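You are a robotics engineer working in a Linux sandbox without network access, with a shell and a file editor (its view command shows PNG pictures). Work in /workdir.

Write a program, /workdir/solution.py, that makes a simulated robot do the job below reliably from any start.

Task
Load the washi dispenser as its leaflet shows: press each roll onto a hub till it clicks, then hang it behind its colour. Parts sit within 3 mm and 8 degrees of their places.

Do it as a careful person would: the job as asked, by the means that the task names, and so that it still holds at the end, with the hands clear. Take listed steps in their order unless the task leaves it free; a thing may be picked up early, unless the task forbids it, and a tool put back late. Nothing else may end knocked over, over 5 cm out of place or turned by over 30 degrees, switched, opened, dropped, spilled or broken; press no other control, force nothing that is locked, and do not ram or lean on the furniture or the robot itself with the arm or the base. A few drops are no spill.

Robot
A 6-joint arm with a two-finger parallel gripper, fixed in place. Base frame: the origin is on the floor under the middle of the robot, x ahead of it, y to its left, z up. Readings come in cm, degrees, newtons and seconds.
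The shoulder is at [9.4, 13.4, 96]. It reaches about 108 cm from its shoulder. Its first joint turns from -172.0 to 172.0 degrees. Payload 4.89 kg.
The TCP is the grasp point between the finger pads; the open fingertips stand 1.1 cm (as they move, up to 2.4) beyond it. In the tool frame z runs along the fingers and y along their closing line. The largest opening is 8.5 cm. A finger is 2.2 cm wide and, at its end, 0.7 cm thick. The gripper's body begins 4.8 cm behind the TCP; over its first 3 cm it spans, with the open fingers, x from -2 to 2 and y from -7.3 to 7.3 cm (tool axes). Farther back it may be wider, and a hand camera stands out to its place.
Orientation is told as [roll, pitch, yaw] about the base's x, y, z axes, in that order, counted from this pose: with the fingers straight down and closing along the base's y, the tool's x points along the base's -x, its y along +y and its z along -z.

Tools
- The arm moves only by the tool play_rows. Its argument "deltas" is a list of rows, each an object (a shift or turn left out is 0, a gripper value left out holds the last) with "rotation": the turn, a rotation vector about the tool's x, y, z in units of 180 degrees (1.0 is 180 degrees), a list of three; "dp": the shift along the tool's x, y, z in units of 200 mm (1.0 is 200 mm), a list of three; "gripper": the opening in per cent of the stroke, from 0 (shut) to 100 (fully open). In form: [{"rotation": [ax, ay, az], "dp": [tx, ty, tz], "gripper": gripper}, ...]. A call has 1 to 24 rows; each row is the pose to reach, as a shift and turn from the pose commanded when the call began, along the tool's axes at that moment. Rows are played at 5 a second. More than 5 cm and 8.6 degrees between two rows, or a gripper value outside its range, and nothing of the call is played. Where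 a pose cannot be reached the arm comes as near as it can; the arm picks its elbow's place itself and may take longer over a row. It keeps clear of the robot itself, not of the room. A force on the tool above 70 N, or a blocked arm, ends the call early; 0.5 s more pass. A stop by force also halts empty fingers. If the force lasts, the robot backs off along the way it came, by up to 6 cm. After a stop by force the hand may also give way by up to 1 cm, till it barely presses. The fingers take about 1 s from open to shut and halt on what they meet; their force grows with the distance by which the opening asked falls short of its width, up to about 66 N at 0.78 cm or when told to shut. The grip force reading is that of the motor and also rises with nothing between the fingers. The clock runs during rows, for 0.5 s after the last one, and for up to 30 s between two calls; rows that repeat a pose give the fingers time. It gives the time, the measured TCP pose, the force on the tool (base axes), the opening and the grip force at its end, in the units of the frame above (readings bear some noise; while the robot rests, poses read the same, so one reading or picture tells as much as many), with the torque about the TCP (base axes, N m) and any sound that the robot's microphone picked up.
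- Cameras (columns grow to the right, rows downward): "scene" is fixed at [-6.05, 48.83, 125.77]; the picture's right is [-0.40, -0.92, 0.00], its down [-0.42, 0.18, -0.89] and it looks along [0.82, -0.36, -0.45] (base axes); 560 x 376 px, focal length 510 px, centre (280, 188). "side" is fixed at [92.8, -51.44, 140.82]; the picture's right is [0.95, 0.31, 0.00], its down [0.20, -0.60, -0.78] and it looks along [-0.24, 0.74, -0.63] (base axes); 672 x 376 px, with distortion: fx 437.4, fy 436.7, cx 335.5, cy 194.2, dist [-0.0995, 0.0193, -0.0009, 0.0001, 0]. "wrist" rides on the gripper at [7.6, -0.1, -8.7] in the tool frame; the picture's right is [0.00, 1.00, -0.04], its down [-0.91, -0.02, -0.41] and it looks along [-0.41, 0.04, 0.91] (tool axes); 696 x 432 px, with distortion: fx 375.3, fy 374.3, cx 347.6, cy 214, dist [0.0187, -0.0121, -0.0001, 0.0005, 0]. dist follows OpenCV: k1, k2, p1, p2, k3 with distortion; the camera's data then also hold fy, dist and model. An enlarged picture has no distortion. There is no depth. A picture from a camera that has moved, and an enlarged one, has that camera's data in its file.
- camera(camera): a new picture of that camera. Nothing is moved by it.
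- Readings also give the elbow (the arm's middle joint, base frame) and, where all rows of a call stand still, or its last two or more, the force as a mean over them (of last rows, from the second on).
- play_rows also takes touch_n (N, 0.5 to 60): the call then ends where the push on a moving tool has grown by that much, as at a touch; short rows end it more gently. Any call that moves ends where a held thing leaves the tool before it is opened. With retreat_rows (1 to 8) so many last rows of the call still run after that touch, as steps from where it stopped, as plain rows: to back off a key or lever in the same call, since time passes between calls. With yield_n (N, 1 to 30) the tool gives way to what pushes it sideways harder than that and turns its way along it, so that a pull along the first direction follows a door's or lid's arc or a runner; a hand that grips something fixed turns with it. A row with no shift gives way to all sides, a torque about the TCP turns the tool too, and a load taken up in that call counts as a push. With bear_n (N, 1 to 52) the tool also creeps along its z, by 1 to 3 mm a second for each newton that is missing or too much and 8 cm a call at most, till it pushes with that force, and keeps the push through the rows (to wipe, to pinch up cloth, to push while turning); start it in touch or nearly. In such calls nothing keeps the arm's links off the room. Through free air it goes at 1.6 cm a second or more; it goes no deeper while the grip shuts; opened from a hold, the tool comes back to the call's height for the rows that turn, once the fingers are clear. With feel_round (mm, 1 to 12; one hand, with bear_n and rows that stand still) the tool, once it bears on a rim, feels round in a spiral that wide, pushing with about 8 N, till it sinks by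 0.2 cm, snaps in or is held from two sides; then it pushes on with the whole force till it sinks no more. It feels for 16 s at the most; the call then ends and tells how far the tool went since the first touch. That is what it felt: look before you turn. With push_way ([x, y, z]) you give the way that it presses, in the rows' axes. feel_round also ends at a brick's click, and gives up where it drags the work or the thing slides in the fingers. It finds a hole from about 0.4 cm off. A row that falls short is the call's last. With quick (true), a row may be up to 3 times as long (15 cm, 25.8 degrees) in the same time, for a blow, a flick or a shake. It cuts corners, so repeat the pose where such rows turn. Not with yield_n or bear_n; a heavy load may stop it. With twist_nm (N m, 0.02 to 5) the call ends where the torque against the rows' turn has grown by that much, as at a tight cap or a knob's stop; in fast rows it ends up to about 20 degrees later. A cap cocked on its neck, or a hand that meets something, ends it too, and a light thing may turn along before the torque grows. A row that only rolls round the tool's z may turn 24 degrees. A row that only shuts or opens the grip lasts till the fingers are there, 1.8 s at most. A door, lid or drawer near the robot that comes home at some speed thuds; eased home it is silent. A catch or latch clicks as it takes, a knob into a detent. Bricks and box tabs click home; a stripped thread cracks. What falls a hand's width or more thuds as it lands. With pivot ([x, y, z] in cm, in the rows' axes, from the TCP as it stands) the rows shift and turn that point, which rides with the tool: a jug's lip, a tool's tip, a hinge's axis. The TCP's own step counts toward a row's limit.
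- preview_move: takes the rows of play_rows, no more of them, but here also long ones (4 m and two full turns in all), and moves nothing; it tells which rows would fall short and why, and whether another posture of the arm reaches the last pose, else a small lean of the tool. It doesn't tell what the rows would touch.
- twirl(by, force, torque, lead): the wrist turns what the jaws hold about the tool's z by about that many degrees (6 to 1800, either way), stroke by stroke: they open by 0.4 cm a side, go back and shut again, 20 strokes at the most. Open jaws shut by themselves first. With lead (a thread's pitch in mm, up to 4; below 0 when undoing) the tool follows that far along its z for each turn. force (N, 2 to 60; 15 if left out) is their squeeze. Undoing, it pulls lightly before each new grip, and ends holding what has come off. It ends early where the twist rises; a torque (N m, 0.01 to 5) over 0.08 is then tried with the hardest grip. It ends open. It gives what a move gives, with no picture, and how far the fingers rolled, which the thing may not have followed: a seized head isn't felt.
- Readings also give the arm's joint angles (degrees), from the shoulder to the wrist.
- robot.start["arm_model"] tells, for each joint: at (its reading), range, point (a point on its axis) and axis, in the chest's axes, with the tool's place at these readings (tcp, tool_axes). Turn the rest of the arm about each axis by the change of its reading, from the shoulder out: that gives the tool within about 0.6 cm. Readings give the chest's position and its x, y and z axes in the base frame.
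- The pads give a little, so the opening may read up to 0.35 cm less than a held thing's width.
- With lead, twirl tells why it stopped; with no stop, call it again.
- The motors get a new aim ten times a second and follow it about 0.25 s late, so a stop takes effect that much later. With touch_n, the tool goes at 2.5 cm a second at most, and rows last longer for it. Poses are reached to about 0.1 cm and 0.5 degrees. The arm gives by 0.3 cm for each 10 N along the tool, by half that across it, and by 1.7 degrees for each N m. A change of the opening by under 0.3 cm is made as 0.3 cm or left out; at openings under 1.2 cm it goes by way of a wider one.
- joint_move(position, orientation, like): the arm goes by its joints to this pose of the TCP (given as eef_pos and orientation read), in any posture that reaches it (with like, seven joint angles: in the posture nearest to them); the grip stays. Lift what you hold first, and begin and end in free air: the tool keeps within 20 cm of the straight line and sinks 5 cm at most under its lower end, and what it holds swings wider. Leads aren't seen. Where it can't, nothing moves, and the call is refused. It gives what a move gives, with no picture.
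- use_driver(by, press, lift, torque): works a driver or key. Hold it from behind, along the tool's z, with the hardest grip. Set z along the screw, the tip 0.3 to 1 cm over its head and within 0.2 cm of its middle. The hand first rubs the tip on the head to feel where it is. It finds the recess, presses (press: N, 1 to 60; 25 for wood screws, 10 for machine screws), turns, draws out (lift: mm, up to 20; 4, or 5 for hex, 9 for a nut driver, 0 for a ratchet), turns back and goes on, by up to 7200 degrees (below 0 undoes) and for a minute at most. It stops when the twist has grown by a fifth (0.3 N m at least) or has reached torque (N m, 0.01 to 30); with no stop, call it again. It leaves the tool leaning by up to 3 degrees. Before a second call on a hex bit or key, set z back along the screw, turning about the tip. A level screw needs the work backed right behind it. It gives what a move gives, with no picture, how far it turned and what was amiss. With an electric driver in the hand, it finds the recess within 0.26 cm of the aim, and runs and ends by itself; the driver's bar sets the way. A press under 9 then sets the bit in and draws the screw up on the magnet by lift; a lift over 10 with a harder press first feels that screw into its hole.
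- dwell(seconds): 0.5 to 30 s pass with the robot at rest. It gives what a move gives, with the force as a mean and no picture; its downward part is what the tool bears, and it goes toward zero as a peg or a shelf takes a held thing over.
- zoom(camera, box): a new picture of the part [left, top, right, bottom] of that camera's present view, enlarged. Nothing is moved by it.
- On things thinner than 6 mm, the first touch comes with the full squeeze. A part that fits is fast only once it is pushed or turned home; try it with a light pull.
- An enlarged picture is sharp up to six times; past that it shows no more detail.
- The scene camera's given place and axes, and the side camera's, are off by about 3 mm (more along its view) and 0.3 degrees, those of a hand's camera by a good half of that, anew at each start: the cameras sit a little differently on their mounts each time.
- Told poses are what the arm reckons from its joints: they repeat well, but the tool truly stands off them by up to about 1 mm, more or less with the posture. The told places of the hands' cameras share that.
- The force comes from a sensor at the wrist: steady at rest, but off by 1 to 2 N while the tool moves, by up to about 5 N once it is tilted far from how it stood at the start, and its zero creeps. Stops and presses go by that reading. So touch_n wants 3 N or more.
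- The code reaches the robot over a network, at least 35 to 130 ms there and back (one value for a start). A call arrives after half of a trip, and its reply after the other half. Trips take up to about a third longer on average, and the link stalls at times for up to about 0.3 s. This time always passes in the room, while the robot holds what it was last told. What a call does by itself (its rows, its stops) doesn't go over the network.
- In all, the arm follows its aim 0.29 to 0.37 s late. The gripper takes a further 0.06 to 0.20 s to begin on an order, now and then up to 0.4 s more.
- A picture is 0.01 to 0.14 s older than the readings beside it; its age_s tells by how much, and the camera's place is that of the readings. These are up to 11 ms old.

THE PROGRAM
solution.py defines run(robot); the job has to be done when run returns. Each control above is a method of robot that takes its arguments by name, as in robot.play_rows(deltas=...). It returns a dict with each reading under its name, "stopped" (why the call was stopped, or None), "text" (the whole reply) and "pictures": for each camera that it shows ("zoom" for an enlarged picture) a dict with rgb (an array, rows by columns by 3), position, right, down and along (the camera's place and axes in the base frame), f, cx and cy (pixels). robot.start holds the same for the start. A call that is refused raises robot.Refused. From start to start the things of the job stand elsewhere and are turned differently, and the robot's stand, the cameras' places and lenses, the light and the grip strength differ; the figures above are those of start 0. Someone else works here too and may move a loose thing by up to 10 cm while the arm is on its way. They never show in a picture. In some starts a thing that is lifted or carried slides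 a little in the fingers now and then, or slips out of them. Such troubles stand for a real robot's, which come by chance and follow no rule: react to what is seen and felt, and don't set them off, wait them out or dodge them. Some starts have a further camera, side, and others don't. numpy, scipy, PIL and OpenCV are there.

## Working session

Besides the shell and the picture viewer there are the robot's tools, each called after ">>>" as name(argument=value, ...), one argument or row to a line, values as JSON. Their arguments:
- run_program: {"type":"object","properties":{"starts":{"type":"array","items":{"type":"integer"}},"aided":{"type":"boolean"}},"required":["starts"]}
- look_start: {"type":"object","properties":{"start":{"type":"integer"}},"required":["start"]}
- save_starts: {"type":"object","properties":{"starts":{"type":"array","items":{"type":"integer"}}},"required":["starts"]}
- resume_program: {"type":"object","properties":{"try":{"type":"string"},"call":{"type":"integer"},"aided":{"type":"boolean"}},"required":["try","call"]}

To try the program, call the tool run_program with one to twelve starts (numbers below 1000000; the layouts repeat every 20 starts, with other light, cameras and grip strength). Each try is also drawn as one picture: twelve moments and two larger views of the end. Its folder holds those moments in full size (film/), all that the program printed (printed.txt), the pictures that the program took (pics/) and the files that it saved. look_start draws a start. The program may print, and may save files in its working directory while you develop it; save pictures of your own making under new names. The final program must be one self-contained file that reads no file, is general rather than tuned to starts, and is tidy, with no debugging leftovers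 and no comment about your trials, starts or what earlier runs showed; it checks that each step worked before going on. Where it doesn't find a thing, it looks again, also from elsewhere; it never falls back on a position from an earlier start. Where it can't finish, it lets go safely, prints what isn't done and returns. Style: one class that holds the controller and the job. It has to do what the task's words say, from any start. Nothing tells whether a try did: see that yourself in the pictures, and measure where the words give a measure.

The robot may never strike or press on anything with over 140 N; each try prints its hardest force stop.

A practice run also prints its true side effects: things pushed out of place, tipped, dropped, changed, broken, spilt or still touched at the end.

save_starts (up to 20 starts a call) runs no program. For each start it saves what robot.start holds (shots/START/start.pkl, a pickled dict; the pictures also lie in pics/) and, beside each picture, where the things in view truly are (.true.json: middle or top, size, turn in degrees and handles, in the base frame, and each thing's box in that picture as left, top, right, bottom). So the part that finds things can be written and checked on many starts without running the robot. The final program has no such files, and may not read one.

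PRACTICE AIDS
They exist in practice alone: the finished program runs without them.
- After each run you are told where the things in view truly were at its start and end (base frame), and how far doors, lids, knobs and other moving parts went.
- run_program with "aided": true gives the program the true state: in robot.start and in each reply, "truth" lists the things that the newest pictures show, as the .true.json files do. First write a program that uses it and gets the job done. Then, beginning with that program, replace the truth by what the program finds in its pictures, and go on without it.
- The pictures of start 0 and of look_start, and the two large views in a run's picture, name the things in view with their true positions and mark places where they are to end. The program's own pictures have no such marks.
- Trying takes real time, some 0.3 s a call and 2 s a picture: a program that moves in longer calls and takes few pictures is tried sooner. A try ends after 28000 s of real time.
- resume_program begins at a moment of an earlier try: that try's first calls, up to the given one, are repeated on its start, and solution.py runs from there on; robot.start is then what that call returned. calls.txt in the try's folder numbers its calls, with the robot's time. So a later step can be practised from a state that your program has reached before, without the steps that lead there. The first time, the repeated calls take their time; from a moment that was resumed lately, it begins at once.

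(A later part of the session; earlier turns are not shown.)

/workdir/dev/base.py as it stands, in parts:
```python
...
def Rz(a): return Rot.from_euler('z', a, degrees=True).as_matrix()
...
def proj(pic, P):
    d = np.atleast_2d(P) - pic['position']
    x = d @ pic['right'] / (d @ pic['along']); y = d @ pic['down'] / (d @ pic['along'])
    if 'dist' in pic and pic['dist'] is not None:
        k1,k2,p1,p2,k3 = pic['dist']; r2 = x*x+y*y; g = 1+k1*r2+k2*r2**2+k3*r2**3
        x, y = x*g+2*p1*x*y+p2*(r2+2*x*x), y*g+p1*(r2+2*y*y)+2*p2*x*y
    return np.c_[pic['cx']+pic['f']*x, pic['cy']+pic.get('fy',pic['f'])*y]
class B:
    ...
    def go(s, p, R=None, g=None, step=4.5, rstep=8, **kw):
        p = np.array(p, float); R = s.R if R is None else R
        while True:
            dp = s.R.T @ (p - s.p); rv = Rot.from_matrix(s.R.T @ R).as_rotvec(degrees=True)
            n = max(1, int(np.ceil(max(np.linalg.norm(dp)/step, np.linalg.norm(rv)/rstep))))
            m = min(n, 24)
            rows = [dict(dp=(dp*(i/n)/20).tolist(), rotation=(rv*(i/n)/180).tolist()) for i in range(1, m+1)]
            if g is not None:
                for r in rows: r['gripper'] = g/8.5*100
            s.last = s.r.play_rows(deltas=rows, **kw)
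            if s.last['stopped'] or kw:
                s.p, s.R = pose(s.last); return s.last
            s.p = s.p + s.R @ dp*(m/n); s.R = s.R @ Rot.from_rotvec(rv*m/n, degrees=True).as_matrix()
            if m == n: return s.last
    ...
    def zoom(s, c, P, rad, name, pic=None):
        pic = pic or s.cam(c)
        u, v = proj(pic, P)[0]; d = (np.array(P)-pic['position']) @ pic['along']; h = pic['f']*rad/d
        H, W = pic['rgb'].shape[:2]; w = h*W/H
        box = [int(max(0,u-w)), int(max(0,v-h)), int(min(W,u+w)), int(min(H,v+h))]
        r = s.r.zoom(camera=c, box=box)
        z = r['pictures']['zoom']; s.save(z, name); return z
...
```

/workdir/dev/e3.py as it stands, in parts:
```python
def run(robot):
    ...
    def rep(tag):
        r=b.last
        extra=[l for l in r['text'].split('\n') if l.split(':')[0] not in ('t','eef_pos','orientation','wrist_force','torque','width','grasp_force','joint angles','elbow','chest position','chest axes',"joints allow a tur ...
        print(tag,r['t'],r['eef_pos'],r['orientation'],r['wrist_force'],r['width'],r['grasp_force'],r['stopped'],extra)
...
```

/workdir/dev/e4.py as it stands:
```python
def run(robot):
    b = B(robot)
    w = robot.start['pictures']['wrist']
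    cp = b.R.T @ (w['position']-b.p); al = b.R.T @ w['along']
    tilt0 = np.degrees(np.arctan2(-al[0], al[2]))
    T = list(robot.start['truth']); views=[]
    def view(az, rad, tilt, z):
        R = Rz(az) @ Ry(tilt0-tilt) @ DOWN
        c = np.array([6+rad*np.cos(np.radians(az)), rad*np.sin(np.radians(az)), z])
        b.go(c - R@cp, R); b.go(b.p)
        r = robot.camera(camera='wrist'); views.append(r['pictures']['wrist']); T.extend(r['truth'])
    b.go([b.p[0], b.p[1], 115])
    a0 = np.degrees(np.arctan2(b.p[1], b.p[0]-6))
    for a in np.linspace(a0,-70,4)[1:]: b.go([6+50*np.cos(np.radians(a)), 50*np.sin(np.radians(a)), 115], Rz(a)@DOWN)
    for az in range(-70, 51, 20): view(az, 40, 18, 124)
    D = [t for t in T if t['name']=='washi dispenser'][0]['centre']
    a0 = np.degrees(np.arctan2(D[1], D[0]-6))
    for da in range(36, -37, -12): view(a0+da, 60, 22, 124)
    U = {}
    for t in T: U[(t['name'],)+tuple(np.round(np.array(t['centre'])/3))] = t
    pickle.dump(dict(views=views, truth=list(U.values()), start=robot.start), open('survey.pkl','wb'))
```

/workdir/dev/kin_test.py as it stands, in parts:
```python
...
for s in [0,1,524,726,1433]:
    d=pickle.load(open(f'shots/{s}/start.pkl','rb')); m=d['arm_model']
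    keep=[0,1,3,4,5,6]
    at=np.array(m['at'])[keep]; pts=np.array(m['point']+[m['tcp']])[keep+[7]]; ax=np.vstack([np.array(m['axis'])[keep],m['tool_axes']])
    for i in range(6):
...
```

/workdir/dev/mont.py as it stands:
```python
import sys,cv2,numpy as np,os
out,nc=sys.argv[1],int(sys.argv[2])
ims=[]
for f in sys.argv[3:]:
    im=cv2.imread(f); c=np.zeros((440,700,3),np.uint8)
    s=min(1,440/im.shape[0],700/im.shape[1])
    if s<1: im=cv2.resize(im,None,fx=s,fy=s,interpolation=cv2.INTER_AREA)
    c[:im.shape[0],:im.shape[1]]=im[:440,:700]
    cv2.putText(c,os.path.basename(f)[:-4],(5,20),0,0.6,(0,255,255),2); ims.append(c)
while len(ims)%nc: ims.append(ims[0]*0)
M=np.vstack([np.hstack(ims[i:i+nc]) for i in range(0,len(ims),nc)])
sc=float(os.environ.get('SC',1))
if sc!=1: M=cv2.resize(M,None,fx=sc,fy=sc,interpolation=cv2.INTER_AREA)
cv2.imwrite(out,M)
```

View /workdir/dev/a.png

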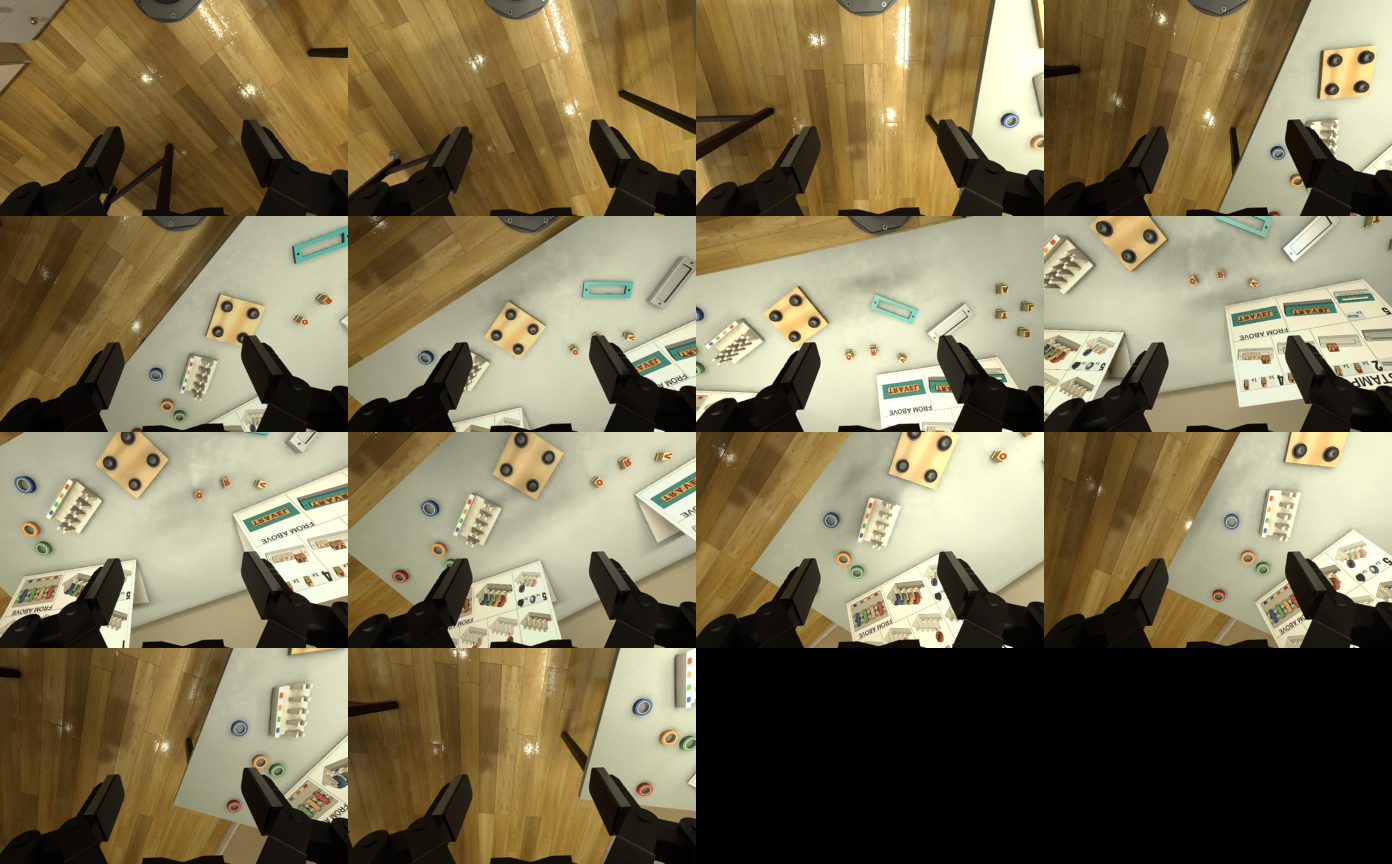

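```bash
cd /workdir
cat > dev/col.py <<'E'
import sys,glob; sys.path.insert(0,'dev')
from base import *
out={}
def samp(v,P):
    uv=proj(v,P)-0.5; H,W=v['rgb'].shape[:2]
    if uv.min()<2 or uv[:,0].max()>W-3 or uv[:,1].max()>250: return None
    return np.median(cv2.remap(v['rgb'],uv[None,:,0].astype('f'),uv[None,:,1].astype('f'),1)[0],0)
def ch(c): l=np.log(c+8.); return np.array([l[0]-(l[1]+l[2])/2,(l[1]-l[2])*.866,l.mean()])
a=np.linspace(0,6.28,24); C=np.c_[np.cos(a),np.sin(a),0*a]
for f in sorted(glob.glob('runs/*/survey.pkl')):
    d=pickle.load(open(f,'rb')); gs=[]
    for v in d['views']:
        for t in d['truth']:
            c=np.array(t['centre']); n=t['name']; o=[]
            if 'roll' in n: o=[(n[:3],samp(v,c+C*2+[0,0,.7]),samp(v,c+C*4))]
            if n=='hub block': o=[('wood',samp(v,c+C*2),samp(v,c+C*12))]
            if n=='tape hub': o=[('hub',samp(v,c+C*1),samp(v,c+C*2.5-[0,0,1]))]
            if n=='washi dispenser':
                s=t['size'][0]/14
                o=[('m'+k,samp(v,c+Rz(t['yaw'])@np.array([(i-1.5)*3.215,-4.05,.67])*s+C*.1),samp(v,c+C*10)) for i,k in enumerate('rogb')]
            for k,x,g in o:
                if x is None or g is None: continue
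                e=ch(x)-ch(g); out.setdefault(k,[]).append([np.degrees(np.arctan2(e[1],e[0])),np.hypot(*e[:2]),e[2]])
                if k!='hub': out.setdefault('table',[]).append(ch(g)); gs.append(ch(g))
    out.setdefault('spread',[]).append(np.std(gs,0))
for k,v in out.items(): print(k,len(v),np.percentile(v,[2,50,98],axis=0).T.round(2).tolist())
L=lambda n,r='002': pickle.load(open(f'runs/{r}_start2/{n}.pkl','rb'))
for a,b in [('r_top','rz'),('h_top','hz_top'),('h_side','hz_side')]:
    w,z=L(a),L(b); H,W=z['rgb'].shape[:2]; u,v=np.meshgrid(np.arange(W),np.arange(H))
    for off in (0,.5):
        P=z['position']+z['along']+np.outer((u.ravel()+off-z['cx'])/z['f'],z['right'])+np.outer((v.ravel()+off-z['cy'])/z['f'],z['down'])
        uv=(proj(w,P)-off).reshape(H,W,2).astype('f'); im=cv2.remap(w['rgb'],uv,None,2)
        g=lambda x,s: cv2.GaussianBlur(x.mean(2).astype('f'),(0,0),s)
        M=np.eye(2,3,dtype='f'); _,M=cv2.findTransformECC(g(z['rgb'],5),g(im,3),M,cv2.MOTION_AFFINE); print(a,off,round(z['f']),(M@[W/2,H/2,1]-[W/2,H/2]).round(2),M[0,0],M[1,1])
E
python3 dev/col.py
```

```text
hub 363 [[-150.11, -138.92, -110.77], [0.18, 0.33, 0.45], [-1.16, -1.0, -0.72]]
mr 42 [[-5.09, 4.08, 13.53], [0.33, 0.88, 1.18], [-0.74, -0.42, -0.08]]
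table 441 [[-0.05, 0.08, 0.24], [-0.04, 0.06, 0.16], [4.77, 5.08, 5.38]]
mo 42 [[26.45, 35.03, 43.46], [0.31, 0.87, 1.44], [-0.56, -0.2, 0.01]]
mg 42 [[89.75, 104.23, 109.67], [0.17, 0.4, 0.56], [-0.77, -0.3, -0.07]]
mb 42 [[-150.53, -146.21, -136.4], [0.21, 0.56, 0.74], [-0.79, -0.42, -0.15]]
ora 59 [[22.83, 30.62, 43.19], [0.28, 0.78, 1.12], [-0.43, -0.17, -0.02]]
blu 78 [[-155.37, -143.57, -135.94], [0.05, 0.49, 0.64], [-0.68, -0.42, -0.12]]
gre 56 [[94.33, 102.98, 114.14], [0.09, 0.38, 0.48], [-0.49, -0.32, -0.09]]
spread 20 [[0.0, 0.01, 0.02], [0.0, 0.01, 0.02], [0.06, 0.08, 0.13]]
wood 22 [[27.59, 36.38, 42.63], [0.29, 0.36, 0.48], [-0.3, 0.01, 0.13]]
red 58 [[-3.32, 6.35, 19.79], [0.38, 0.86, 1.26], [-0.81, -0.44, -0.16]]
r_top 0 1566 [-0.62  6.47] 0.98793626 0.9872399
r_top 0.5 1566 [0.82 7.96] 0.98790824 0.98714536
h_top 0 1886 [35.1  -3.29] 1.004371 1.0003722
h_top 0.5 1886 [37.02 -1.38] 1.0044333 1.0005082
h_side 0 1838 [-1.46 -0.83] 0.9992113 0.99773103
h_side 0.5 1838 [0.33 0.96] 0.9990745 0.998079
```

```bash
cd /workdir; cat > dev/main.py <<'E'
"""Load the washi dispenser: click each roll onto a hub, then hang it behind its colour.

Lengths are in cm, angles in degrees, forces in N. A pose is (position, matrix of tool axes).
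A roll's place is (centre, axis); on a hub, the axis points from the flange to the dome.
"""
import itertools
import math

import cv2
import numpy as np
from scipy import ndimage
from scipy.optimize import least_squares
from scipy.spatial import cKDTree
from scipy.spatial.transform import Rotation

# The kit's proportions. Its true size is measured, and kept as a factor in `scale`.
ROLL_RADIUS, CORE_RADIUS, ROLL_WIDTH = 2.35, 1.715, 1.46
FLANGE_RADIUS, FLANGE_THICKNESS, BARREL_RADIUS, HUB_LENGTH = 1.86, 0.19, 1.52, 2.88
BLOCK_SIDE, BLOCK_HEIGHT, HUB_SPACING = 14.05, 1.77, 8.27
PITCH, MARK_LENGTH, MARK_WIDTH, MARK_HEIGHT = 3.2, 1.53, 0.92, 3.36
AXLE_BACK, AXLE_HEIGHT, PRONG_HEIGHT = 5.28, 4.19, 5.4
HUES = {"red": 5.0, "orange": 33.0, "green": 103.0, "blue": -144.0}

PAD_HALF_WIDTH = 1.1
GIVE = np.array([0.015, 0.015, 0.035])  # cm per N along the tool's axes
UP = np.array([0.0, 0.0, 1.0])
FINGERS_DOWN = np.diag([-1.0, 1.0, -1.0])
CORNERS = np.array(list(itertools.product((-1.0, 1.0), repeat=3)))


def unit(v):
    return v / np.maximum(np.linalg.norm(v, axis=-1, keepdims=True), 1e-12)


def about_y(angle):
    c, s = math.cos(math.radians(angle)), math.sin(math.radians(angle))
    return np.array([[c, 0, s], [0, 1, 0], [-s, 0, c]])


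def about_z(angle):
    c, s = math.cos(math.radians(angle)), math.sin(math.radians(angle))
    return np.array([[c, -s, 0], [s, c, 0], [0, 0, 1]])


def bearing(v):
    return math.degrees(math.atan2(v[1], v[0]))


def angle_between(a, b):
    return math.degrees(math.acos(np.clip(unit(a) @ unit(b), -1, 1)))


def frame(axis):
    """Axes with z along `axis` and a level y."""
    y = unit(np.cross(UP, axis)) if abs(axis[2]) < 1 - 1e-9 else np.array([0.0, 1.0, 0.0])
    return np.column_stack([np.cross(y, axis), y, axis])


def spokes(axis, count):
    """Evenly spread unit vectors square to `axis`."""
    angles = np.arange(count) * 2 * np.pi / count
    return np.column_stack([np.cos(angles), np.sin(angles)]) @ frame(axis)[:, :2].T


def lattice(xs, ys, zs):
    return np.stack(np.meshgrid(xs, ys, zs), axis=-1).reshape(-1, 3).astype(float)


def hue_weights(colour):
    """Weights on red, green and blue that respond to this colour and not to grey."""
    c, s = math.cos(math.radians(HUES[colour])), math.sin(math.radians(HUES[colour]))
    return c * np.array([1, -0.5, -0.5]) + s * np.array([0, 0.866, -0.866])


def chroma(rgb):
    """Complex colour: the angle is the hue, the length the saturation."""
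    r, g, b = np.moveaxis(np.log(np.float32(rgb) + 8), -1, 0)
    return r - (g + b) / 2 + 0.866j * (g - b)


def sample(image, pixels):
    """Values of an image at a two-dimensional array of pixel positions; zero outside it."""
    return cv2.remap(image, np.float32(pixels), None, cv2.INTER_LINEAR)


def fingertip(opening):
    """How far the fingertips stand beyond the TCP."""
    return float(np.interp(opening, [0.0, 3.0, 4.6, 6.0, 8.5], [2.4, 2.37, 2.2, 1.9, 1.1]))


class WashiLoader:
    """The controller and the job. A step that did not work raises RuntimeError."""

    def __init__(self, robot):
        self.robot = robot
        self.reply = robot.start
        self.aim = self.measured_pose()
        self.opening = robot.start["width"]
        self.sounds = ""
        self.read_arm_model()
        position, axes = self.aim
        picture = robot.start["pictures"]["wrist"]
        self.lens = (picture["position"] - position) @ axes
        self.lens_slant = angle_between(picture["along"], axes[:, 2])
        self.lens_error = np.zeros(6)
        self.gains = np.ones(3, np.float32)
        self.wood = 0.35
        self.scale = 1.0
        self.table = None
        self.dispenser = None    # middle of the row of colour marks, and its bearing
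        self.order = list(HUES)  # the marks from left to right, which is the leaflet's order
        self.block = None        # middle of the hub block's top, and its bearing
        self.hubs = []           # feet of the hubs that are still free
        self.rolls = {}
        self.clicked = set()
        self.held = None
        self.in_hand = None      # the held roll's place in the tool frame
        self.boards = []         # corners of the leaflets
        self.clutter = np.zeros((0, 3))
        self.obstacles = cKDTree(self.clutter)

    # ------------------------------------------------------------------ the arm's geometry

    def read_arm_model(self):
        """Link lengths and joint limits, from the arm model turned back to zero."""
        model = self.robot.start["arm_model"]
        real = [i for i, (low, high) in enumerate(model["range"]) if high > low]
        points = np.array([model["point"][i] for i in real] + [model["tcp"]])
        axes = np.array([model["axis"][i] for i in real] + list(model["tool_axes"]))
        for k, i in enumerate(real):
            back = Rotation.from_rotvec(-model["at"][i] * unit(axes[k]), degrees=True)
            points[k + 1:] = points[k] + back.apply(points[k + 1:] - points[k])
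            axes[k + 1:] = back.apply(axes[k + 1:])
        self.limits = np.array(model["range"])[real]
        self.shoulder = points[0] + self.robot.start["chest position"]
        self.upper_arm, self.forearm = np.diff(points[1:4, 2])
        self.wrist_length = points[6, 0] - points[4, 0]
        self.side_offset = points[4, 1] - points[0, 1]
        self.hand_length = points[6, 1] - points[4, 1]
        self.zero_axes = np.round(axes[6:]).T

    def pose_of(self, q):
        swing, pitch = about_z(q[0]), about_y(q[1] + q[2] - q[3])
        wrist = (self.upper_arm * about_y(q[1])[:, 2] + self.forearm * about_y(q[1] + q[2])[:, 2]
                 + self.wrist_length * pitch[:, 0] + [0, self.side_offset, 0])
        roll = Rotation.from_euler("x", -q[4], degrees=True).as_matrix()
        axes = swing @ pitch @ roll @ about_y(q[5]) @ self.zero_axes
        return self.shoulder + swing @ wrist + self.hand_length * axes[:, 2], axes

    def joints_of(self, position, axes):
        """Joint angles with the elbow up, or None where the pose is out of reach."""
        wrist = position - self.hand_length * axes[:, 2] - self.shoulder
        radius = math.hypot(wrist[0], wrist[1])
        if radius < 1.5 * self.side_offset:
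            return None
        swing = math.atan2(wrist[1], wrist[0]) - math.asin(self.side_offset / radius)
        m = about_z(-math.degrees(swing)) @ axes @ self.zero_axes.T
        pitch = math.atan2(-m[0, 1], -m[2, 1])
        out = math.sqrt(radius ** 2 - self.side_offset ** 2) - self.wrist_length * math.cos(pitch)
        high = wrist[2] + self.wrist_length * math.sin(pitch)
        a, b = self.upper_arm, self.forearm
        bend = (out ** 2 + high ** 2 - a ** 2 - b ** 2) / (2 * a * b)
        if abs(bend) >= 1:
            return None
        elbow = math.acos(bend)
        lift = math.atan2(out, high) - math.atan2(b * math.sin(elbow), a + b * bend)
        q = np.degrees([swing, lift, elbow, lift + elbow - pitch,
                        math.acos(max(-1, min(1, m[1, 1]))), math.atan2(-m[1, 0], m[1, 2])])
        inside = np.all(q > self.limits[:, 0] + 1) and np.all(q < self.limits[:, 1] - 1)
        return q if inside and q[4] > 12 else None

    def hand_boxes(self, opening):
        """Middles and half sizes of boxes round the hand; the first four are the fingers."""
        side, tip = opening / 2, fingertip(opening)
        paired = [((0, side + 0.35, tip - 1.95), (PAD_HALF_WIDTH, 0.35, 1.95)),
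                  ((0, side + 1.05, tip - 2.25), (0.8, 0.35, 1.65)),
                  ((0, side + 1.6, tip - 5.3), (1.5, 1.9, 1.7))]
        boxes = [(np.multiply(middle, (1, sign, 1)), half) for middle, half in paired for sign in (1, -1)]
        boxes += [((0, 0, -6.9), (2.0, 7.3, 2.1)),
                  ((-4.4, 0, -9.9), (1.2, 3.0, 2.0)),
                  (self.lens + (0.5, 0, -1.0), (1.7, 1.7, 1.8))]
        return np.array([box[0] for box in boxes]), np.array([box[1] for box in boxes])

    def arm_spine(self, position, axes, q):
        """Points along the middle of the wrist and the forearm."""
        swing = about_z(q[0])
        across, ahead = swing[:, 1], swing @ about_y(q[1] + q[2] - q[3])[:, 0]
        wrist = position - self.hand_length * axes[:, 2]
        knee = wrist - self.wrist_length * ahead
        end = knee - self.side_offset * across
        links = [(position - 12 * axes[:, 2], wrist - 3 * axes[:, 2], 6), (wrist, knee - 3 * ahead, 5),
                 (knee, end - 3 * across, 6), (end, end - self.forearm * swing @ about_y(q[1] + q[2])[:, 2], 11)]
        return np.vstack([np.linspace(*link) for link in links])

    # ------------------------------------------------------------------ keeping clear

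    def map_obstacles(self, without=None):
        """Gather points on everything that stands on the table, bar the roll `without`."""
        s, parts = self.scale, [self.clutter]
        if self.dispenser is not None:
            along = np.linspace(-7, 7, 25)
            shape = [lattice(along, [-0.8, 0, 0.6], [2.4, MARK_HEIGHT]), lattice(along, np.linspace(1, 8.8, 9), 1.35)]
            faces = lattice(np.arange(-2, 3) * PITCH, [-0.54, 0, 0.54], 0).sum(axis=1)
            for height in np.linspace(1.9, PRONG_HEIGHT, 8):
                half = np.interp(height, [1.35, PRONG_HEIGHT], [2.05, 1.2])
                shape.append(lattice(faces, [AXLE_BACK - half, AXLE_BACK, AXLE_BACK + half], height))
            parts.append(self.on_dispenser(np.vstack(shape)))
        if self.block is not None:
            across = np.linspace(-0.5, 0.5, 15) * BLOCK_SIDE * s
            parts.append(self.block[:3] + lattice(across, across, -0.4) @ about_z(self.block[3]).T)
        for foot in self.hubs:
            parts += [foot + s * (BARREL_RADIUS * spokes(UP, 16) + 1.6 * UP), [foot + 2.4 * s * UP]]
        for colour, (centre, axis) in self.rolls.items():
            if colour not in (without, self.held):
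                for side in (axis / 2, -axis / 2):
                    parts.append(centre + s * (ROLL_RADIUS * spokes(axis, 24) + ROLL_WIDTH * side))
                    if colour in self.clicked:
                        parts.append([centre + s * HUB_LENGTH * side])
        self.obstacles = cKDTree(np.vstack(parts))

    def room(self, position, axes, opening, passing=False):
        """The robot's tightest gap as a share of a comfortable one; -inf where it can't reach."""
        q = self.joints_of(position, axes)
        if q is None:
            return -math.inf
        if self.table is None:
            return math.inf
        spine = self.arm_spine(position, axes, q)
        arm = min(self.obstacles.query(spine)[0].min(), spine[:, 2].min() - self.table) - 4.4
        middles, halves = self.hand_boxes(opening)
        wanted = [1.0 if passing else 0.35] * 4 + [1.2] * 5
        if passing and self.held:
            centre, axis = self.in_hand
            extent = np.maximum(ROLL_RADIUS * np.sqrt(1 - axis.clip(-1, 1) ** 2) + ROLL_WIDTH / 2 * abs(axis), 1.4)
            middles, halves = np.vstack([middles, centre]), np.vstack([halves, self.scale * extent])
            wanted.append(1.0)
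        gaps = position[2] + middles @ axes[2] - halves @ abs(axes[2]) - self.table
        if not passing:
            gaps[:4] += 0.4
        near = self.obstacles.data[self.obstacles.query_ball_point(position - 5 * axes[:, 2], 14)]
        if len(near):
            beyond = abs(((near - position) @ axes)[:, None] - middles) - halves
            apart = np.linalg.norm(beyond.clip(0), axis=2) + beyond.max(axis=2).clip(None, 0)
            gaps = np.minimum(gaps, apart.min(axis=0))
        return min(arm / 2.5, (gaps / wanted).min())

    def sweep(self, start, goal, straight):
        """Poses from one to the other, the wrist turning within its limits; None if there are none."""
        ends = self.joints_of(*start), self.joints_of(*goal)
        if ends[0] is None or ends[1] is None:
            return None
        change = ends[1] - ends[0]
        count = math.ceil(max(np.linalg.norm(goal[0] - start[0]) / 2.5, abs(change).max() / 5, 1))
        poses, last = [], ends[0]
        for share in np.arange(1, count + 1) / count:
            position, axes = self.pose_of(ends[0] + share * change)
            if straight:
                position = start[0] + share * (goal[0] - start[0])
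                q = self.joints_of(position, axes)
                if q is None or abs(q - last).max() > 25 or q[2] > max(ends[0][2], ends[1][2], 145) + 1:
                    return None
                last = q
            poses.append((position, axes))
        return poses

    def route(self, goal):
        """The lowest way through free air to a pose."""
        start, width = self.aim, self.reply["width"]
        enough = min(1.3, 0.9 * self.room(*start, width, True), 0.9 * self.room(*goal, width, True)) - 0.02
        best, most = None, min(0.4, enough)
        for rise, straight in itertools.product((0, 3, 6, 10, 15, 22, 30), (True, False)):
            height = min(start[0][2], goal[0][2]) + rise
            first, last = [(p + UP * max(0, height - p[2]), axes) for p, axes in (start, goal)]
            middle = (first[0] + last[0]) / 2
            inward = middle + 12 * unit((self.shoulder - middle) * (1, 1, 0))
            for via in ([], [(first[0], last[1])], [(last[0], first[1])], [(inward, first[1]), (inward, last[1])]):
                stops = [start, first, *via, last, goal]
                legs = [self.sweep(a, b, straight) for a, b in zip(stops, stops[1:])]
                if any(leg is None for leg in legs):
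                    continue
                poses, least = sum(legs, []), math.inf
                for pose in poses:
                    least = min(least, self.room(*pose, width, True))
                    if least < most:
                        break
                if least >= enough:
                    return poses
                if least > most:
                    best, most = poses, least
        if best is None:
            raise RuntimeError("no free way for the arm")
        return best

    # ------------------------------------------------------------------ moving

    def measured_pose(self):
        turn = Rotation.from_euler("xyz", self.reply["orientation"], degrees=True)
        return np.array(self.reply["eef_pos"], float), turn.as_matrix() @ FINGERS_DOWN

    def play(self, poses, **stops):
        """Play poses as rows. Tells whether a touch ended them."""
        for first in range(0, len(poses), 24):
            part, (origin, axes) = poses[first:first + 24], self.aim
            rows = [{"dp": ((p - origin) @ axes / 20).tolist(),
                     "rotation": (Rotation.from_matrix(axes.T @ r).as_rotvec() / np.pi).tolist(),
                     "gripper": float(min(100, self.opening / 8.5 * 100))} for p, r in part]
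            self.reply = self.robot.play_rows(deltas=rows, **stops)
            text, stopped = self.reply["text"], self.reply["stopped"]
            self.sounds += "".join(line for line in text.splitlines() if line.startswith("heard"))
            short = "out of reach" in text
            self.aim = self.measured_pose() if stopped or short else part[-1]
            if self.held and self.reply["width"] < 1.5 * ROLL_RADIUS * self.scale:
                self.held = None
                raise RuntimeError("the roll slipped from the fingers")
            if stopped and stops:
                return True
            if stopped or short:
                raise RuntimeError(stopped or "the arm fell short of its aim")
        return False

    def follow(self, poses, step=4.0, rest=2, **stops):
        """Go along a string of poses, at most `step` a row, easing in and out."""
        poses = [self.aim] + poses
        turns = [Rotation.from_matrix(a[1].T @ b[1]).as_rotvec(degrees=True) for a, b in zip(poses, poses[1:])]
        shifts = [b[0] - a[0] for a, b in zip(poses, poses[1:])]
        costs = [max(np.linalg.norm(d) / step, np.linalg.norm(t) / 8, 1e-9) for d, t in zip(shifts, turns)]
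        marks = np.concatenate([[0], np.cumsum(costs)])
        speeds = np.array([0.4] + [1.0] * math.ceil(marks[-1] - 0.8) + [0.4])
        rows = []
        for at in np.interp(np.cumsum(speeds) / speeds.sum() * marks[-1], marks, np.arange(len(marks))):
            i = min(int(at), len(costs) - 1)
            turn = Rotation.from_rotvec((at - i) * turns[i], degrees=True).as_matrix()
            rows.append((poses[i][0] + (at - i) * shifts[i], poses[i][1] @ turn))
        return self.play(rows + rows[-1:] * rest, **stops)

    def shift(self, by, **how):
        return self.follow([(self.aim[0] + by, self.aim[1])], **how)

    def travel(self, goal):
        self.follow(self.route(goal))
        self.aim = self.measured_pose()

    def settle_at(self, goal):
        """A short move through free air, repeated till the tool really is there."""
        for _ in range(3):
            self.follow([goal], step=2.0)
            self.aim = self.measured_pose()
            if np.linalg.norm(self.aim[0] - goal[0]) < 0.03:
                break

    def grip(self, opening):
        self.opening = opening
        self.play([self.aim] * 2)

    # ------------------------------------------------------------------ pictures

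    def camera_pose(self, view, error=None):
        error = self.lens_error if error is None else error
        axes = np.column_stack([view["right"], view["down"], view["along"]])
        return view["position"] + axes @ error[:3], axes @ cv2.Rodrigues(np.radians(error[3:]))[0]

    def project(self, view, points, error=None):
        eye, axes = self.camera_pose(view, error)
        local = (points - eye) @ axes
        x, y = np.moveaxis(local[..., :2] / local[..., 2:].clip(0.3), -1, 0)
        k1, k2, p1, p2, k3 = view.get("dist", np.zeros(5))
        r2 = (x * x + y * y).clip(0, 2)
        radial = 1 + r2 * (k1 + r2 * (k2 + r2 * k3))
        u = x * radial + 2 * p1 * x * y + p2 * (r2 + 2 * x * x)
        v = y * radial + 2 * p2 * x * y + p1 * (r2 + 2 * y * y)
        return np.stack([view["cx"] + view["f"] * u, view["cy"] + view.get("fy", view["f"]) * v], axis=-1) - 0.5

    def rays(self, view, pixels):
        matrix = np.array([[view["f"], 0, view["cx"]], [0, view.get("fy", view["f"]), view["cy"]], [0, 0, 1]])
        flat = cv2.undistortPoints(np.float64(pixels).reshape(-1, 1, 2) + 0.5, matrix, view.get("dist"))[:, 0]
        return unit(np.column_stack([flat, np.ones(len(flat))]) @ self.camera_pose(view)[1].T)

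    def silhouette(self, view, bodies):
        """Mask of the pixels that these convex bodies cover."""
        mask = np.zeros(view["rgb"].shape[:2], np.uint8)
        for points in bodies:
            cv2.fillConvexPoly(mask, cv2.convexHull(np.int32(self.project(view, points).round())), 1)
        return mask

    def unhidden(self, view):
        """Mask of the pixels that show neither the hand nor a leaflet."""
        return np.float32(1 - self.silhouette(view, view["hand"] + self.boards))

    def look(self):
        self.reply = self.robot.camera(camera="wrist")
        position, axes = self.measured_pose()
        middles, halves = self.hand_boxes(self.reply["width"])
        hand = [position + (m + CORNERS * (h + 0.1)) @ axes.T for m, h in zip(middles[:7], halves)]
        return dict(self.reply["pictures"]["wrist"], hand=hand)

    def enlarge(self, view, points):
        """An enlarged picture of these points, in the colours of the plain one."""
        size = np.array(view["rgb"].shape[1::-1])
        pixels = self.project(view, points).clip(0, size)
        share = np.clip((np.ptp(pixels, axis=0) / size).max() + 0.05, 1 / 6, 1)
        corner = np.clip((pixels.min(axis=0) + pixels.max(axis=0) - share * size) / 2, 0, size - share * size)
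        left, top, right, bottom = (int(v) for v in (*corner, *(corner + share * size)))
        close = self.robot.zoom(camera="wrist", box=[left, top, right, bottom])["pictures"]["zoom"]
        tint = view["rgb"][top:bottom, left:right].mean(axis=(0, 1)) / close["rgb"].mean(axis=(0, 1))
        return dict(close, rgb=np.float32(close["rgb"] * tint), hand=view["hand"])

    def likeness(self, view, shade):
        """How much each pixel looks like a roll's colour, like "wood" or "dark"."""
        rgb = cv2.GaussianBlur(view["rgb"] * self.gains, (0, 0), 0.7)
        if shade == "dark":
            return -np.log(rgb[..., 0] + 8)
        tone = chroma(rgb)
        hue = HUES.get(shade, HUES["orange"])
        span = 45 if shade in ("green", "blue") else 20
        least = {"orange": 1.2, "red": 0.8}.get(shade, 0.35) * self.wood
        off = abs(np.angle(tone * np.exp(-1j * math.radians(hue)), deg=True))
        return np.float32((2 - 2 * off / span).clip(0, 1) * ((abs(tone) - least) / (0.5 * self.wood)).clip(0, 1))

    def spots(self, views, shade, centre, axis, reach, inside, outside):
        """Places on a plane, best first, where a shade fills one band of radii but not the others."""
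        cell = max(0.1, reach / 250, inside[1] / 20)
        border = max(band[1] for band in outside)
        line = np.arange(-round((reach + border) / cell), round((reach + border) / cell) + 1) * cell
        plane = (centre + lattice(line, line, 0) @ frame(axis).T).reshape(len(line), len(line), 3)
        near = line[abs(line) <= border]
        radii = np.hypot(*np.meshgrid(near, near))
        kernels = [np.float32((radii >= low) & (radii <= high)) for low, high in (inside, *outside)]
        total, count = 0.0, 0.0
        for view in views:
            pixels = self.project(view, plane)
            seen = np.float32(sample(self.unhidden(view), pixels) > 0.99)
            values = sample(self.likeness(view, shade), pixels) * seen
            shares = [cv2.filter2D(seen, -1, k / k.sum()) for k in kernels]
            means = [cv2.filter2D(values, -1, k / k.sum()) / share.clip(0.01) for k, share in zip(kernels, shares)]
            usable = (shares[0] > 0.6) & (np.min(shares, axis=0) > 0.3)
            total, count = total + usable * (means[0] - np.sum(means[1:], axis=0)), count + usable
        score = total / np.maximum(count, min(2, len(views))) * (np.hypot(*np.meshgrid(line, line)) <= reach)
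        peaks = (score == ndimage.maximum_filter(score, int(2 * inside[1] / cell) + 3)) & (score > 0.1)
        return sorted(zip(score[peaks], plane[peaks]), key=lambda spot: -spot[0])[:8]

    def trace_edges(self, view, points, outward, along, weights, reach, error):
        """For each outline point, where the weighted colour falls most steeply outward."""
        offsets = np.linspace(-reach, reach, 41)
        pixels = self.project(view, points[:, None] + offsets[:, None] * outward[:, None], error)
        image = cv2.GaussianBlur(view["rgb"] * self.gains, (0, 0), 1.2)
        profile = (sample(image, pixels) * weights[:, None]).sum(axis=2)
        fall = -ndimage.gaussian_filter1d(profile, 1.5, axis=1, order=1, mode="nearest")
        seen = ndimage.minimum_filter1d(sample(self.unhidden(view), pixels), 5, axis=1) > 0.99
        rows, peak = np.arange(len(points)), (fall * seen)[:, 1:-1].argmax(axis=1) + 1
        before, at, after = (fall[rows, peak + k] for k in (-1, 0, 1))
        part = (0.5 * (before - after) / np.minimum(before - 2 * at + after, -1e-6)).clip(-1, 1)
        found = pixels[rows, peak] + part[:, None] * (pixels[rows, peak + 1] - pixels[rows, peak])
        tangent = unit(self.project(view, points + 0.02 * along, error) - pixels[:, 20])
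        drop = profile[rows, (peak - 8).clip(0)] - profile[rows, (peak + 8).clip(0, 40)]
        per_cm = view["f"] / np.linalg.norm(points.mean(axis=0) - view["position"])
        normal = np.column_stack([-tangent[:, 1], tangent[:, 0]]) / per_cm
        return found, normal, seen[:, 20] & (drop > 6), seen[:, 20]

    def fit_outline(self, views, outline, weights, guess, spread, reaches, error_of=lambda x: None):
        """Fit an outline's parameters to edges. Gives them, and the share of the outline that agrees."""
        x = guess

        def misses(trial):
            points = outline(trial)[0]
            return np.concatenate([((self.project(view, points, error_of(trial)) - found) * normal).sum(axis=1)[good]
                                   for view, (found, normal, good, _) in zip(views, edges)])

        def costs(trial):
            miss = misses(trial)
            return np.concatenate([miss / np.sqrt(1 + (miss * 8 / reach) ** 2) / 0.02, (trial - guess) / spread])

        for reach in reaches:
            edges = [self.trace_edges(view, *outline(x), weights, reach, error_of(x)) for view in views]
            x = least_squares(costs, x, x_scale=spread, max_nfev=30).x
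        in_view = max(sum(edge[3].sum() for edge in edges), 0.4 * len(weights) * len(views))
        return x, (abs(misses(x)) < 0.04).sum() / in_view

    # ------------------------------------------------------------------ finding things

    def on_dispenser(self, points):
        """Base-frame places of points given along the marks, behind them and over the table."""
        return self.dispenser[:3] + self.scale * (points - MARK_HEIGHT * UP) @ about_z(self.dispenser[3]).T

    def slot(self, colour):
        along = (self.order.index(colour) - 1.5) * PITCH
        return self.on_dispenser(np.array([along, AXLE_BACK, AXLE_HEIGHT])), about_z(self.dispenser[3])[:, 0]

    def seat(self, foot):
        return foot + self.scale * (FLANGE_THICKNESS + ROLL_WIDTH / 2) * UP, UP

    def at_height(self, point, height):
        return np.array([point[0], point[1], self.table + self.scale * height])

    def balance_colours(self, views):
        """Take the bright, pale bulk of the pictures as grey."""
        pixels = np.vstack([view["rgb"][::6, ::6].reshape(-1, 3) for view in views])
        pale = pixels[(abs(chroma(pixels)) < 0.35) & (pixels.min(axis=1) > 70) & (pixels.max(axis=1) < 240)]
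        if len(pale):
            self.gains = np.float32(np.median(pale.mean(axis=1, keepdims=True) / pale, axis=0))

    def find_table(self, views):
        """The table's height: that at which the views agree best on a square of dark hubs."""
        best = (0.45, None)
        for z in self.shoulder[2] - np.arange(10, 32, 1.0):
            centre = np.array([self.shoulder[0] + 25, 0, z])
            spots = self.spots(views, "dark", centre, UP, 65, (0, 1.5), [(2.3, 2.9)])
            for group in itertools.combinations(spots, 4):
                points = np.array([spot[1] for spot in group])
                sides = np.sort([np.linalg.norm(a - b) for a, b in itertools.combinations(points, 2)])
                score = np.mean([spot[0] for spot in group])
                if np.allclose(sides, HUB_SPACING * np.sqrt([1, 1, 1, 1, 2, 2]), rtol=0.13) and score > best[0]:
                    best = (score, points.mean(axis=0), sides[:4].mean() / HUB_SPACING)
        if best[1] is None:
            return None
        _, middle, self.scale = best
        self.table = middle[2] - self.scale * (BLOCK_HEIGHT + 0.6)
        patch = (self.at_height(middle, BLOCK_HEIGHT) + 1.5 * spokes(UP, 12))[None]
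        tones = [abs(chroma(sample(view["rgb"] * self.gains, self.project(view, patch)))) for view in views
                 if sample(self.unhidden(view), self.project(view, patch)).min() > 0.99]
        if tones:
            self.wood = float(np.median(tones))
        return middle

    def find_hubs(self, views, near):
        """Find the hub block and the free hubs on it."""
        s = self.scale
        top = self.at_height(near, BLOCK_HEIGHT)
        dark = self.spots(views, "dark", top + 0.6 * UP, UP, 22, (0, 1.5 * s), [(2.3 * s, 2.9 * s)])
        for score, middle in self.spots(views, "wood", top, UP, 16, (0, 7 * s), [(9 * s, 11 * s)]):
            feet = [point - 0.6 * UP for strength, point in dark
                    if strength > 0.45 and abs(np.linalg.norm((point - middle)[:2]) - s * HUB_SPACING / 2 ** 0.5) < 1.8]
            free = [foot for foot in feet if all(np.linalg.norm(foot - centre) > 2.5 or colour == self.held
                                                 for colour, (centre, _) in self.rolls.items())]
            if score > 0.25 and feet:
                middle = np.mean(feet, axis=0) if len(feet) == 4 else middle
                self.block, self.hubs = np.append(middle, bearing(feet[0] - middle) + 45), free
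                return True
        return False

    def find_dispenser(self, views, near, reach):
        """Find the row of four colour marks."""
        centre = self.at_height(near, MARK_HEIGHT)
        spots = [self.spots(views, colour, centre, UP, reach, (0, 0.5), [(1.1, 1.6)]) for colour in self.order]
        steps, best = np.arange(4) - 1.5, 0.6
        for group in itertools.product(*spots):
            points = np.array([spot[1] for spot in group])
            middle, step = points.mean(axis=0), steps @ points / (steps @ steps)
            crooked = abs(middle + np.outer(steps, step) - points).max()
            score = sum(spot[0] for spot in group)
            if crooked < 0.5 and abs(np.linalg.norm(step) / (PITCH * self.scale) - 1) < 0.1 and score > best:
                best, self.dispenser = score, np.append(middle, bearing(step))
        return best > 0.6

    def roll_spots(self, views, colour, face, axis, reach):
        s = self.scale
        return self.spots(views, colour, face, axis, reach, (1.8 * s, 2.3 * s), [(0, 1.3 * s), (2.8 * s, 3.3 * s)])

    def find_flat_roll(self, views, colour, near, reach):
        for score, face in self.roll_spots(views, colour, self.at_height(near, ROLL_WIDTH), UP, reach)[:1]:
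            if score > 0.3:
                self.rolls[colour] = self.at_height(face, ROLL_WIDTH / 2), UP
                return True
        return False

    def find_clutter(self, views):
        """Triangulate whatever stands up from the table; tall clusters become flat boards."""
        sift, matcher = cv2.SIFT_create(contrastThreshold=0.025), cv2.BFMatcher()
        features = [sift.detectAndCompute(cv2.cvtColor(view["rgb"], cv2.COLOR_RGB2GRAY),
                                          1 - self.silhouette(view, view["hand"])) for view in views]
        points = [np.zeros((0, 3))]
        for (a, (keys_a, looks_a)), (b, (keys_b, looks_b)) in itertools.combinations(zip(views, features), 2):
            base = b["position"] - a["position"]
            if not 6 < np.linalg.norm(base) < 30 or min(len(keys_a), len(keys_b)) < 2:
                continue
            pairs = [m for m, rival in matcher.knnMatch(looks_a, looks_b, k=2) if m.distance < 0.75 * rival.distance]
            if not pairs:
                continue
            ray_a = self.rays(a, [keys_a[m.queryIdx].pt for m in pairs])
            ray_b = self.rays(b, [keys_b[m.trainIdx].pt for m in pairs])
            normal = np.cross(ray_a, ray_b)
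            depth = (np.cross(base, ray_b) * normal).sum(axis=1) / (normal ** 2).sum(axis=1).clip(1e-9)
            meet = (abs(unit(normal) @ base) < 0.25) & (depth > 15) & (depth < 100)
            points.append((self.camera_pose(a)[0] + depth[:, None] * ray_a)[meet])
        points = np.vstack(points)
        points = points[(points[:, 2] > self.table + 0.8) & (points[:, 2] < self.table + 36)]
        points = points[cKDTree(points).query_ball_point(points, 2.0, return_length=True) >= 4]
        self.boards, faces = [], []
        while (board := self.fit_board(points[points[:, 2] > self.table + 7])) is not None:
            across, upward = np.linspace(0, 1, 35), np.linspace(0, 1, 25)
            face = board[0] + lattice(across, upward, 0)[:, :2] @ (board[1:3] - board[0])
            stand = [np.linspace(top, self.at_height(2 * top - foot, 0), 20)
                     for foot, top in zip(np.linspace(*board[:2], 20)[1:-1], np.linspace(*board[2:], 20)[1:-1])]
            points = points[cKDTree(face).query(points)[0] > 2.5]
            self.boards.append(board)
            faces += [face, *stand]
        low = points[points[:, 2] < self.table + 7]
        low = np.unique(np.round(low / 0.4), axis=0) * 0.4
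        self.clutter = np.vstack([*faces, *(low + 0.6 * side for side in spokes(UP, 4))])

    def fit_board(self, points):
        """Corners of the largest leaning board among these points, feet first; None if there is none."""
        if len(points) < 25:
            return None
        tree, random, on = cKDTree(points), np.random.default_rng(0), points[:0]
        for seed in points[random.integers(len(points), size=300)]:
            a, b = points[random.choice(tree.query_ball_point(seed, 15), 2)]
            normal = unit(np.cross(a - seed, b - seed))
            if 0.1 < abs(normal[2]) < 0.8:
                flat = points[abs((points - seed) @ normal) < 0.5]
                along = (flat - seed) @ frame(normal)[:, 1]
                line = np.sort(along)
                gaps = line[1:][np.diff(line) > 9]
                flat = flat[np.searchsorted(gaps, along, "right") == np.searchsorted(gaps, 0, "right")]
                on = max(on, flat, key=len)
        if len(on) < 25:
            return None
        middle = on.mean(axis=0)
        normal = np.linalg.svd(on - middle, full_matrices=False)[2][2]
        downhill, level, _ = frame(normal).T
        sides, slopes = (on - middle) @ level, (on - middle) @ downhill
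        foot = (self.table - middle[2]) / min(downhill[2], -0.5)
        return np.array([middle + slope * downhill + side * level
                         for slope in (foot, slopes.min() - 2.5) for side in (sides.min() - 2, sides.max() + 2)])

    def marks_outline(self, x):
        """Edge points of the marks, with their normals and tangents, for (place, bearing, scale)."""
        long_sides = lattice(np.linspace(-0.28, 0.28, 4) * MARK_LENGTH, [-MARK_WIDTH / 2, MARK_WIDTH / 2], 0)
        short_sides = lattice([-MARK_LENGTH / 2, MARK_LENGTH / 2], np.linspace(-0.18, 0.18, 4) * MARK_WIDTH, 0)
        points = np.vstack([np.vstack([long_sides, short_sides]) + (i * PITCH, 0, 0) for i in np.arange(4) - 1.5])
        outward = np.tile(np.sign(np.vstack([long_sides * (0, 1, 0), short_sides * (1, 0, 0)])), (4, 1))
        turn = about_z(x[3]).T
        return x[:3] + x[4] * points @ turn, outward @ turn, np.cross(UP, outward @ turn)

    def marks_weights(self):
        return np.repeat([hue_weights(colour) for colour in self.order], 16, axis=0)

    def measure_dispenser(self, view, height_spread=0.05):
        """Refine the dispenser's place. Gives the enlarged picture, or None if the marks aren't there."""
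        guess = np.append(self.dispenser, self.scale)
        close = self.enlarge(view, self.on_dispenser(lattice([-6.2, 6.2], [-1, 1], MARK_HEIGHT)))
        x, agreed = self.fit_outline([close], self.marks_outline, self.marks_weights(), guess,
                                     np.array([1, 1, height_spread, 10, 1e-5]), (0.8, 0.4, 0.15))
        if agreed < 0.45:
            return None
        self.dispenser = x[:4]
        return close

    def measure_hub(self, view, foot):
        """The exact place of the hub near `foot`, from the rim of its flange; None if there is none."""
        s = self.scale
        spots = self.spots([view], "dark", foot + 0.6 * UP, UP, 2.0, (0, 1.5 * s), [(2.3 * s, 2.9 * s)])
        rim = spokes(UP, 72)
        facing = rim @ unit((view["position"] - foot) * (1, 1, 0))
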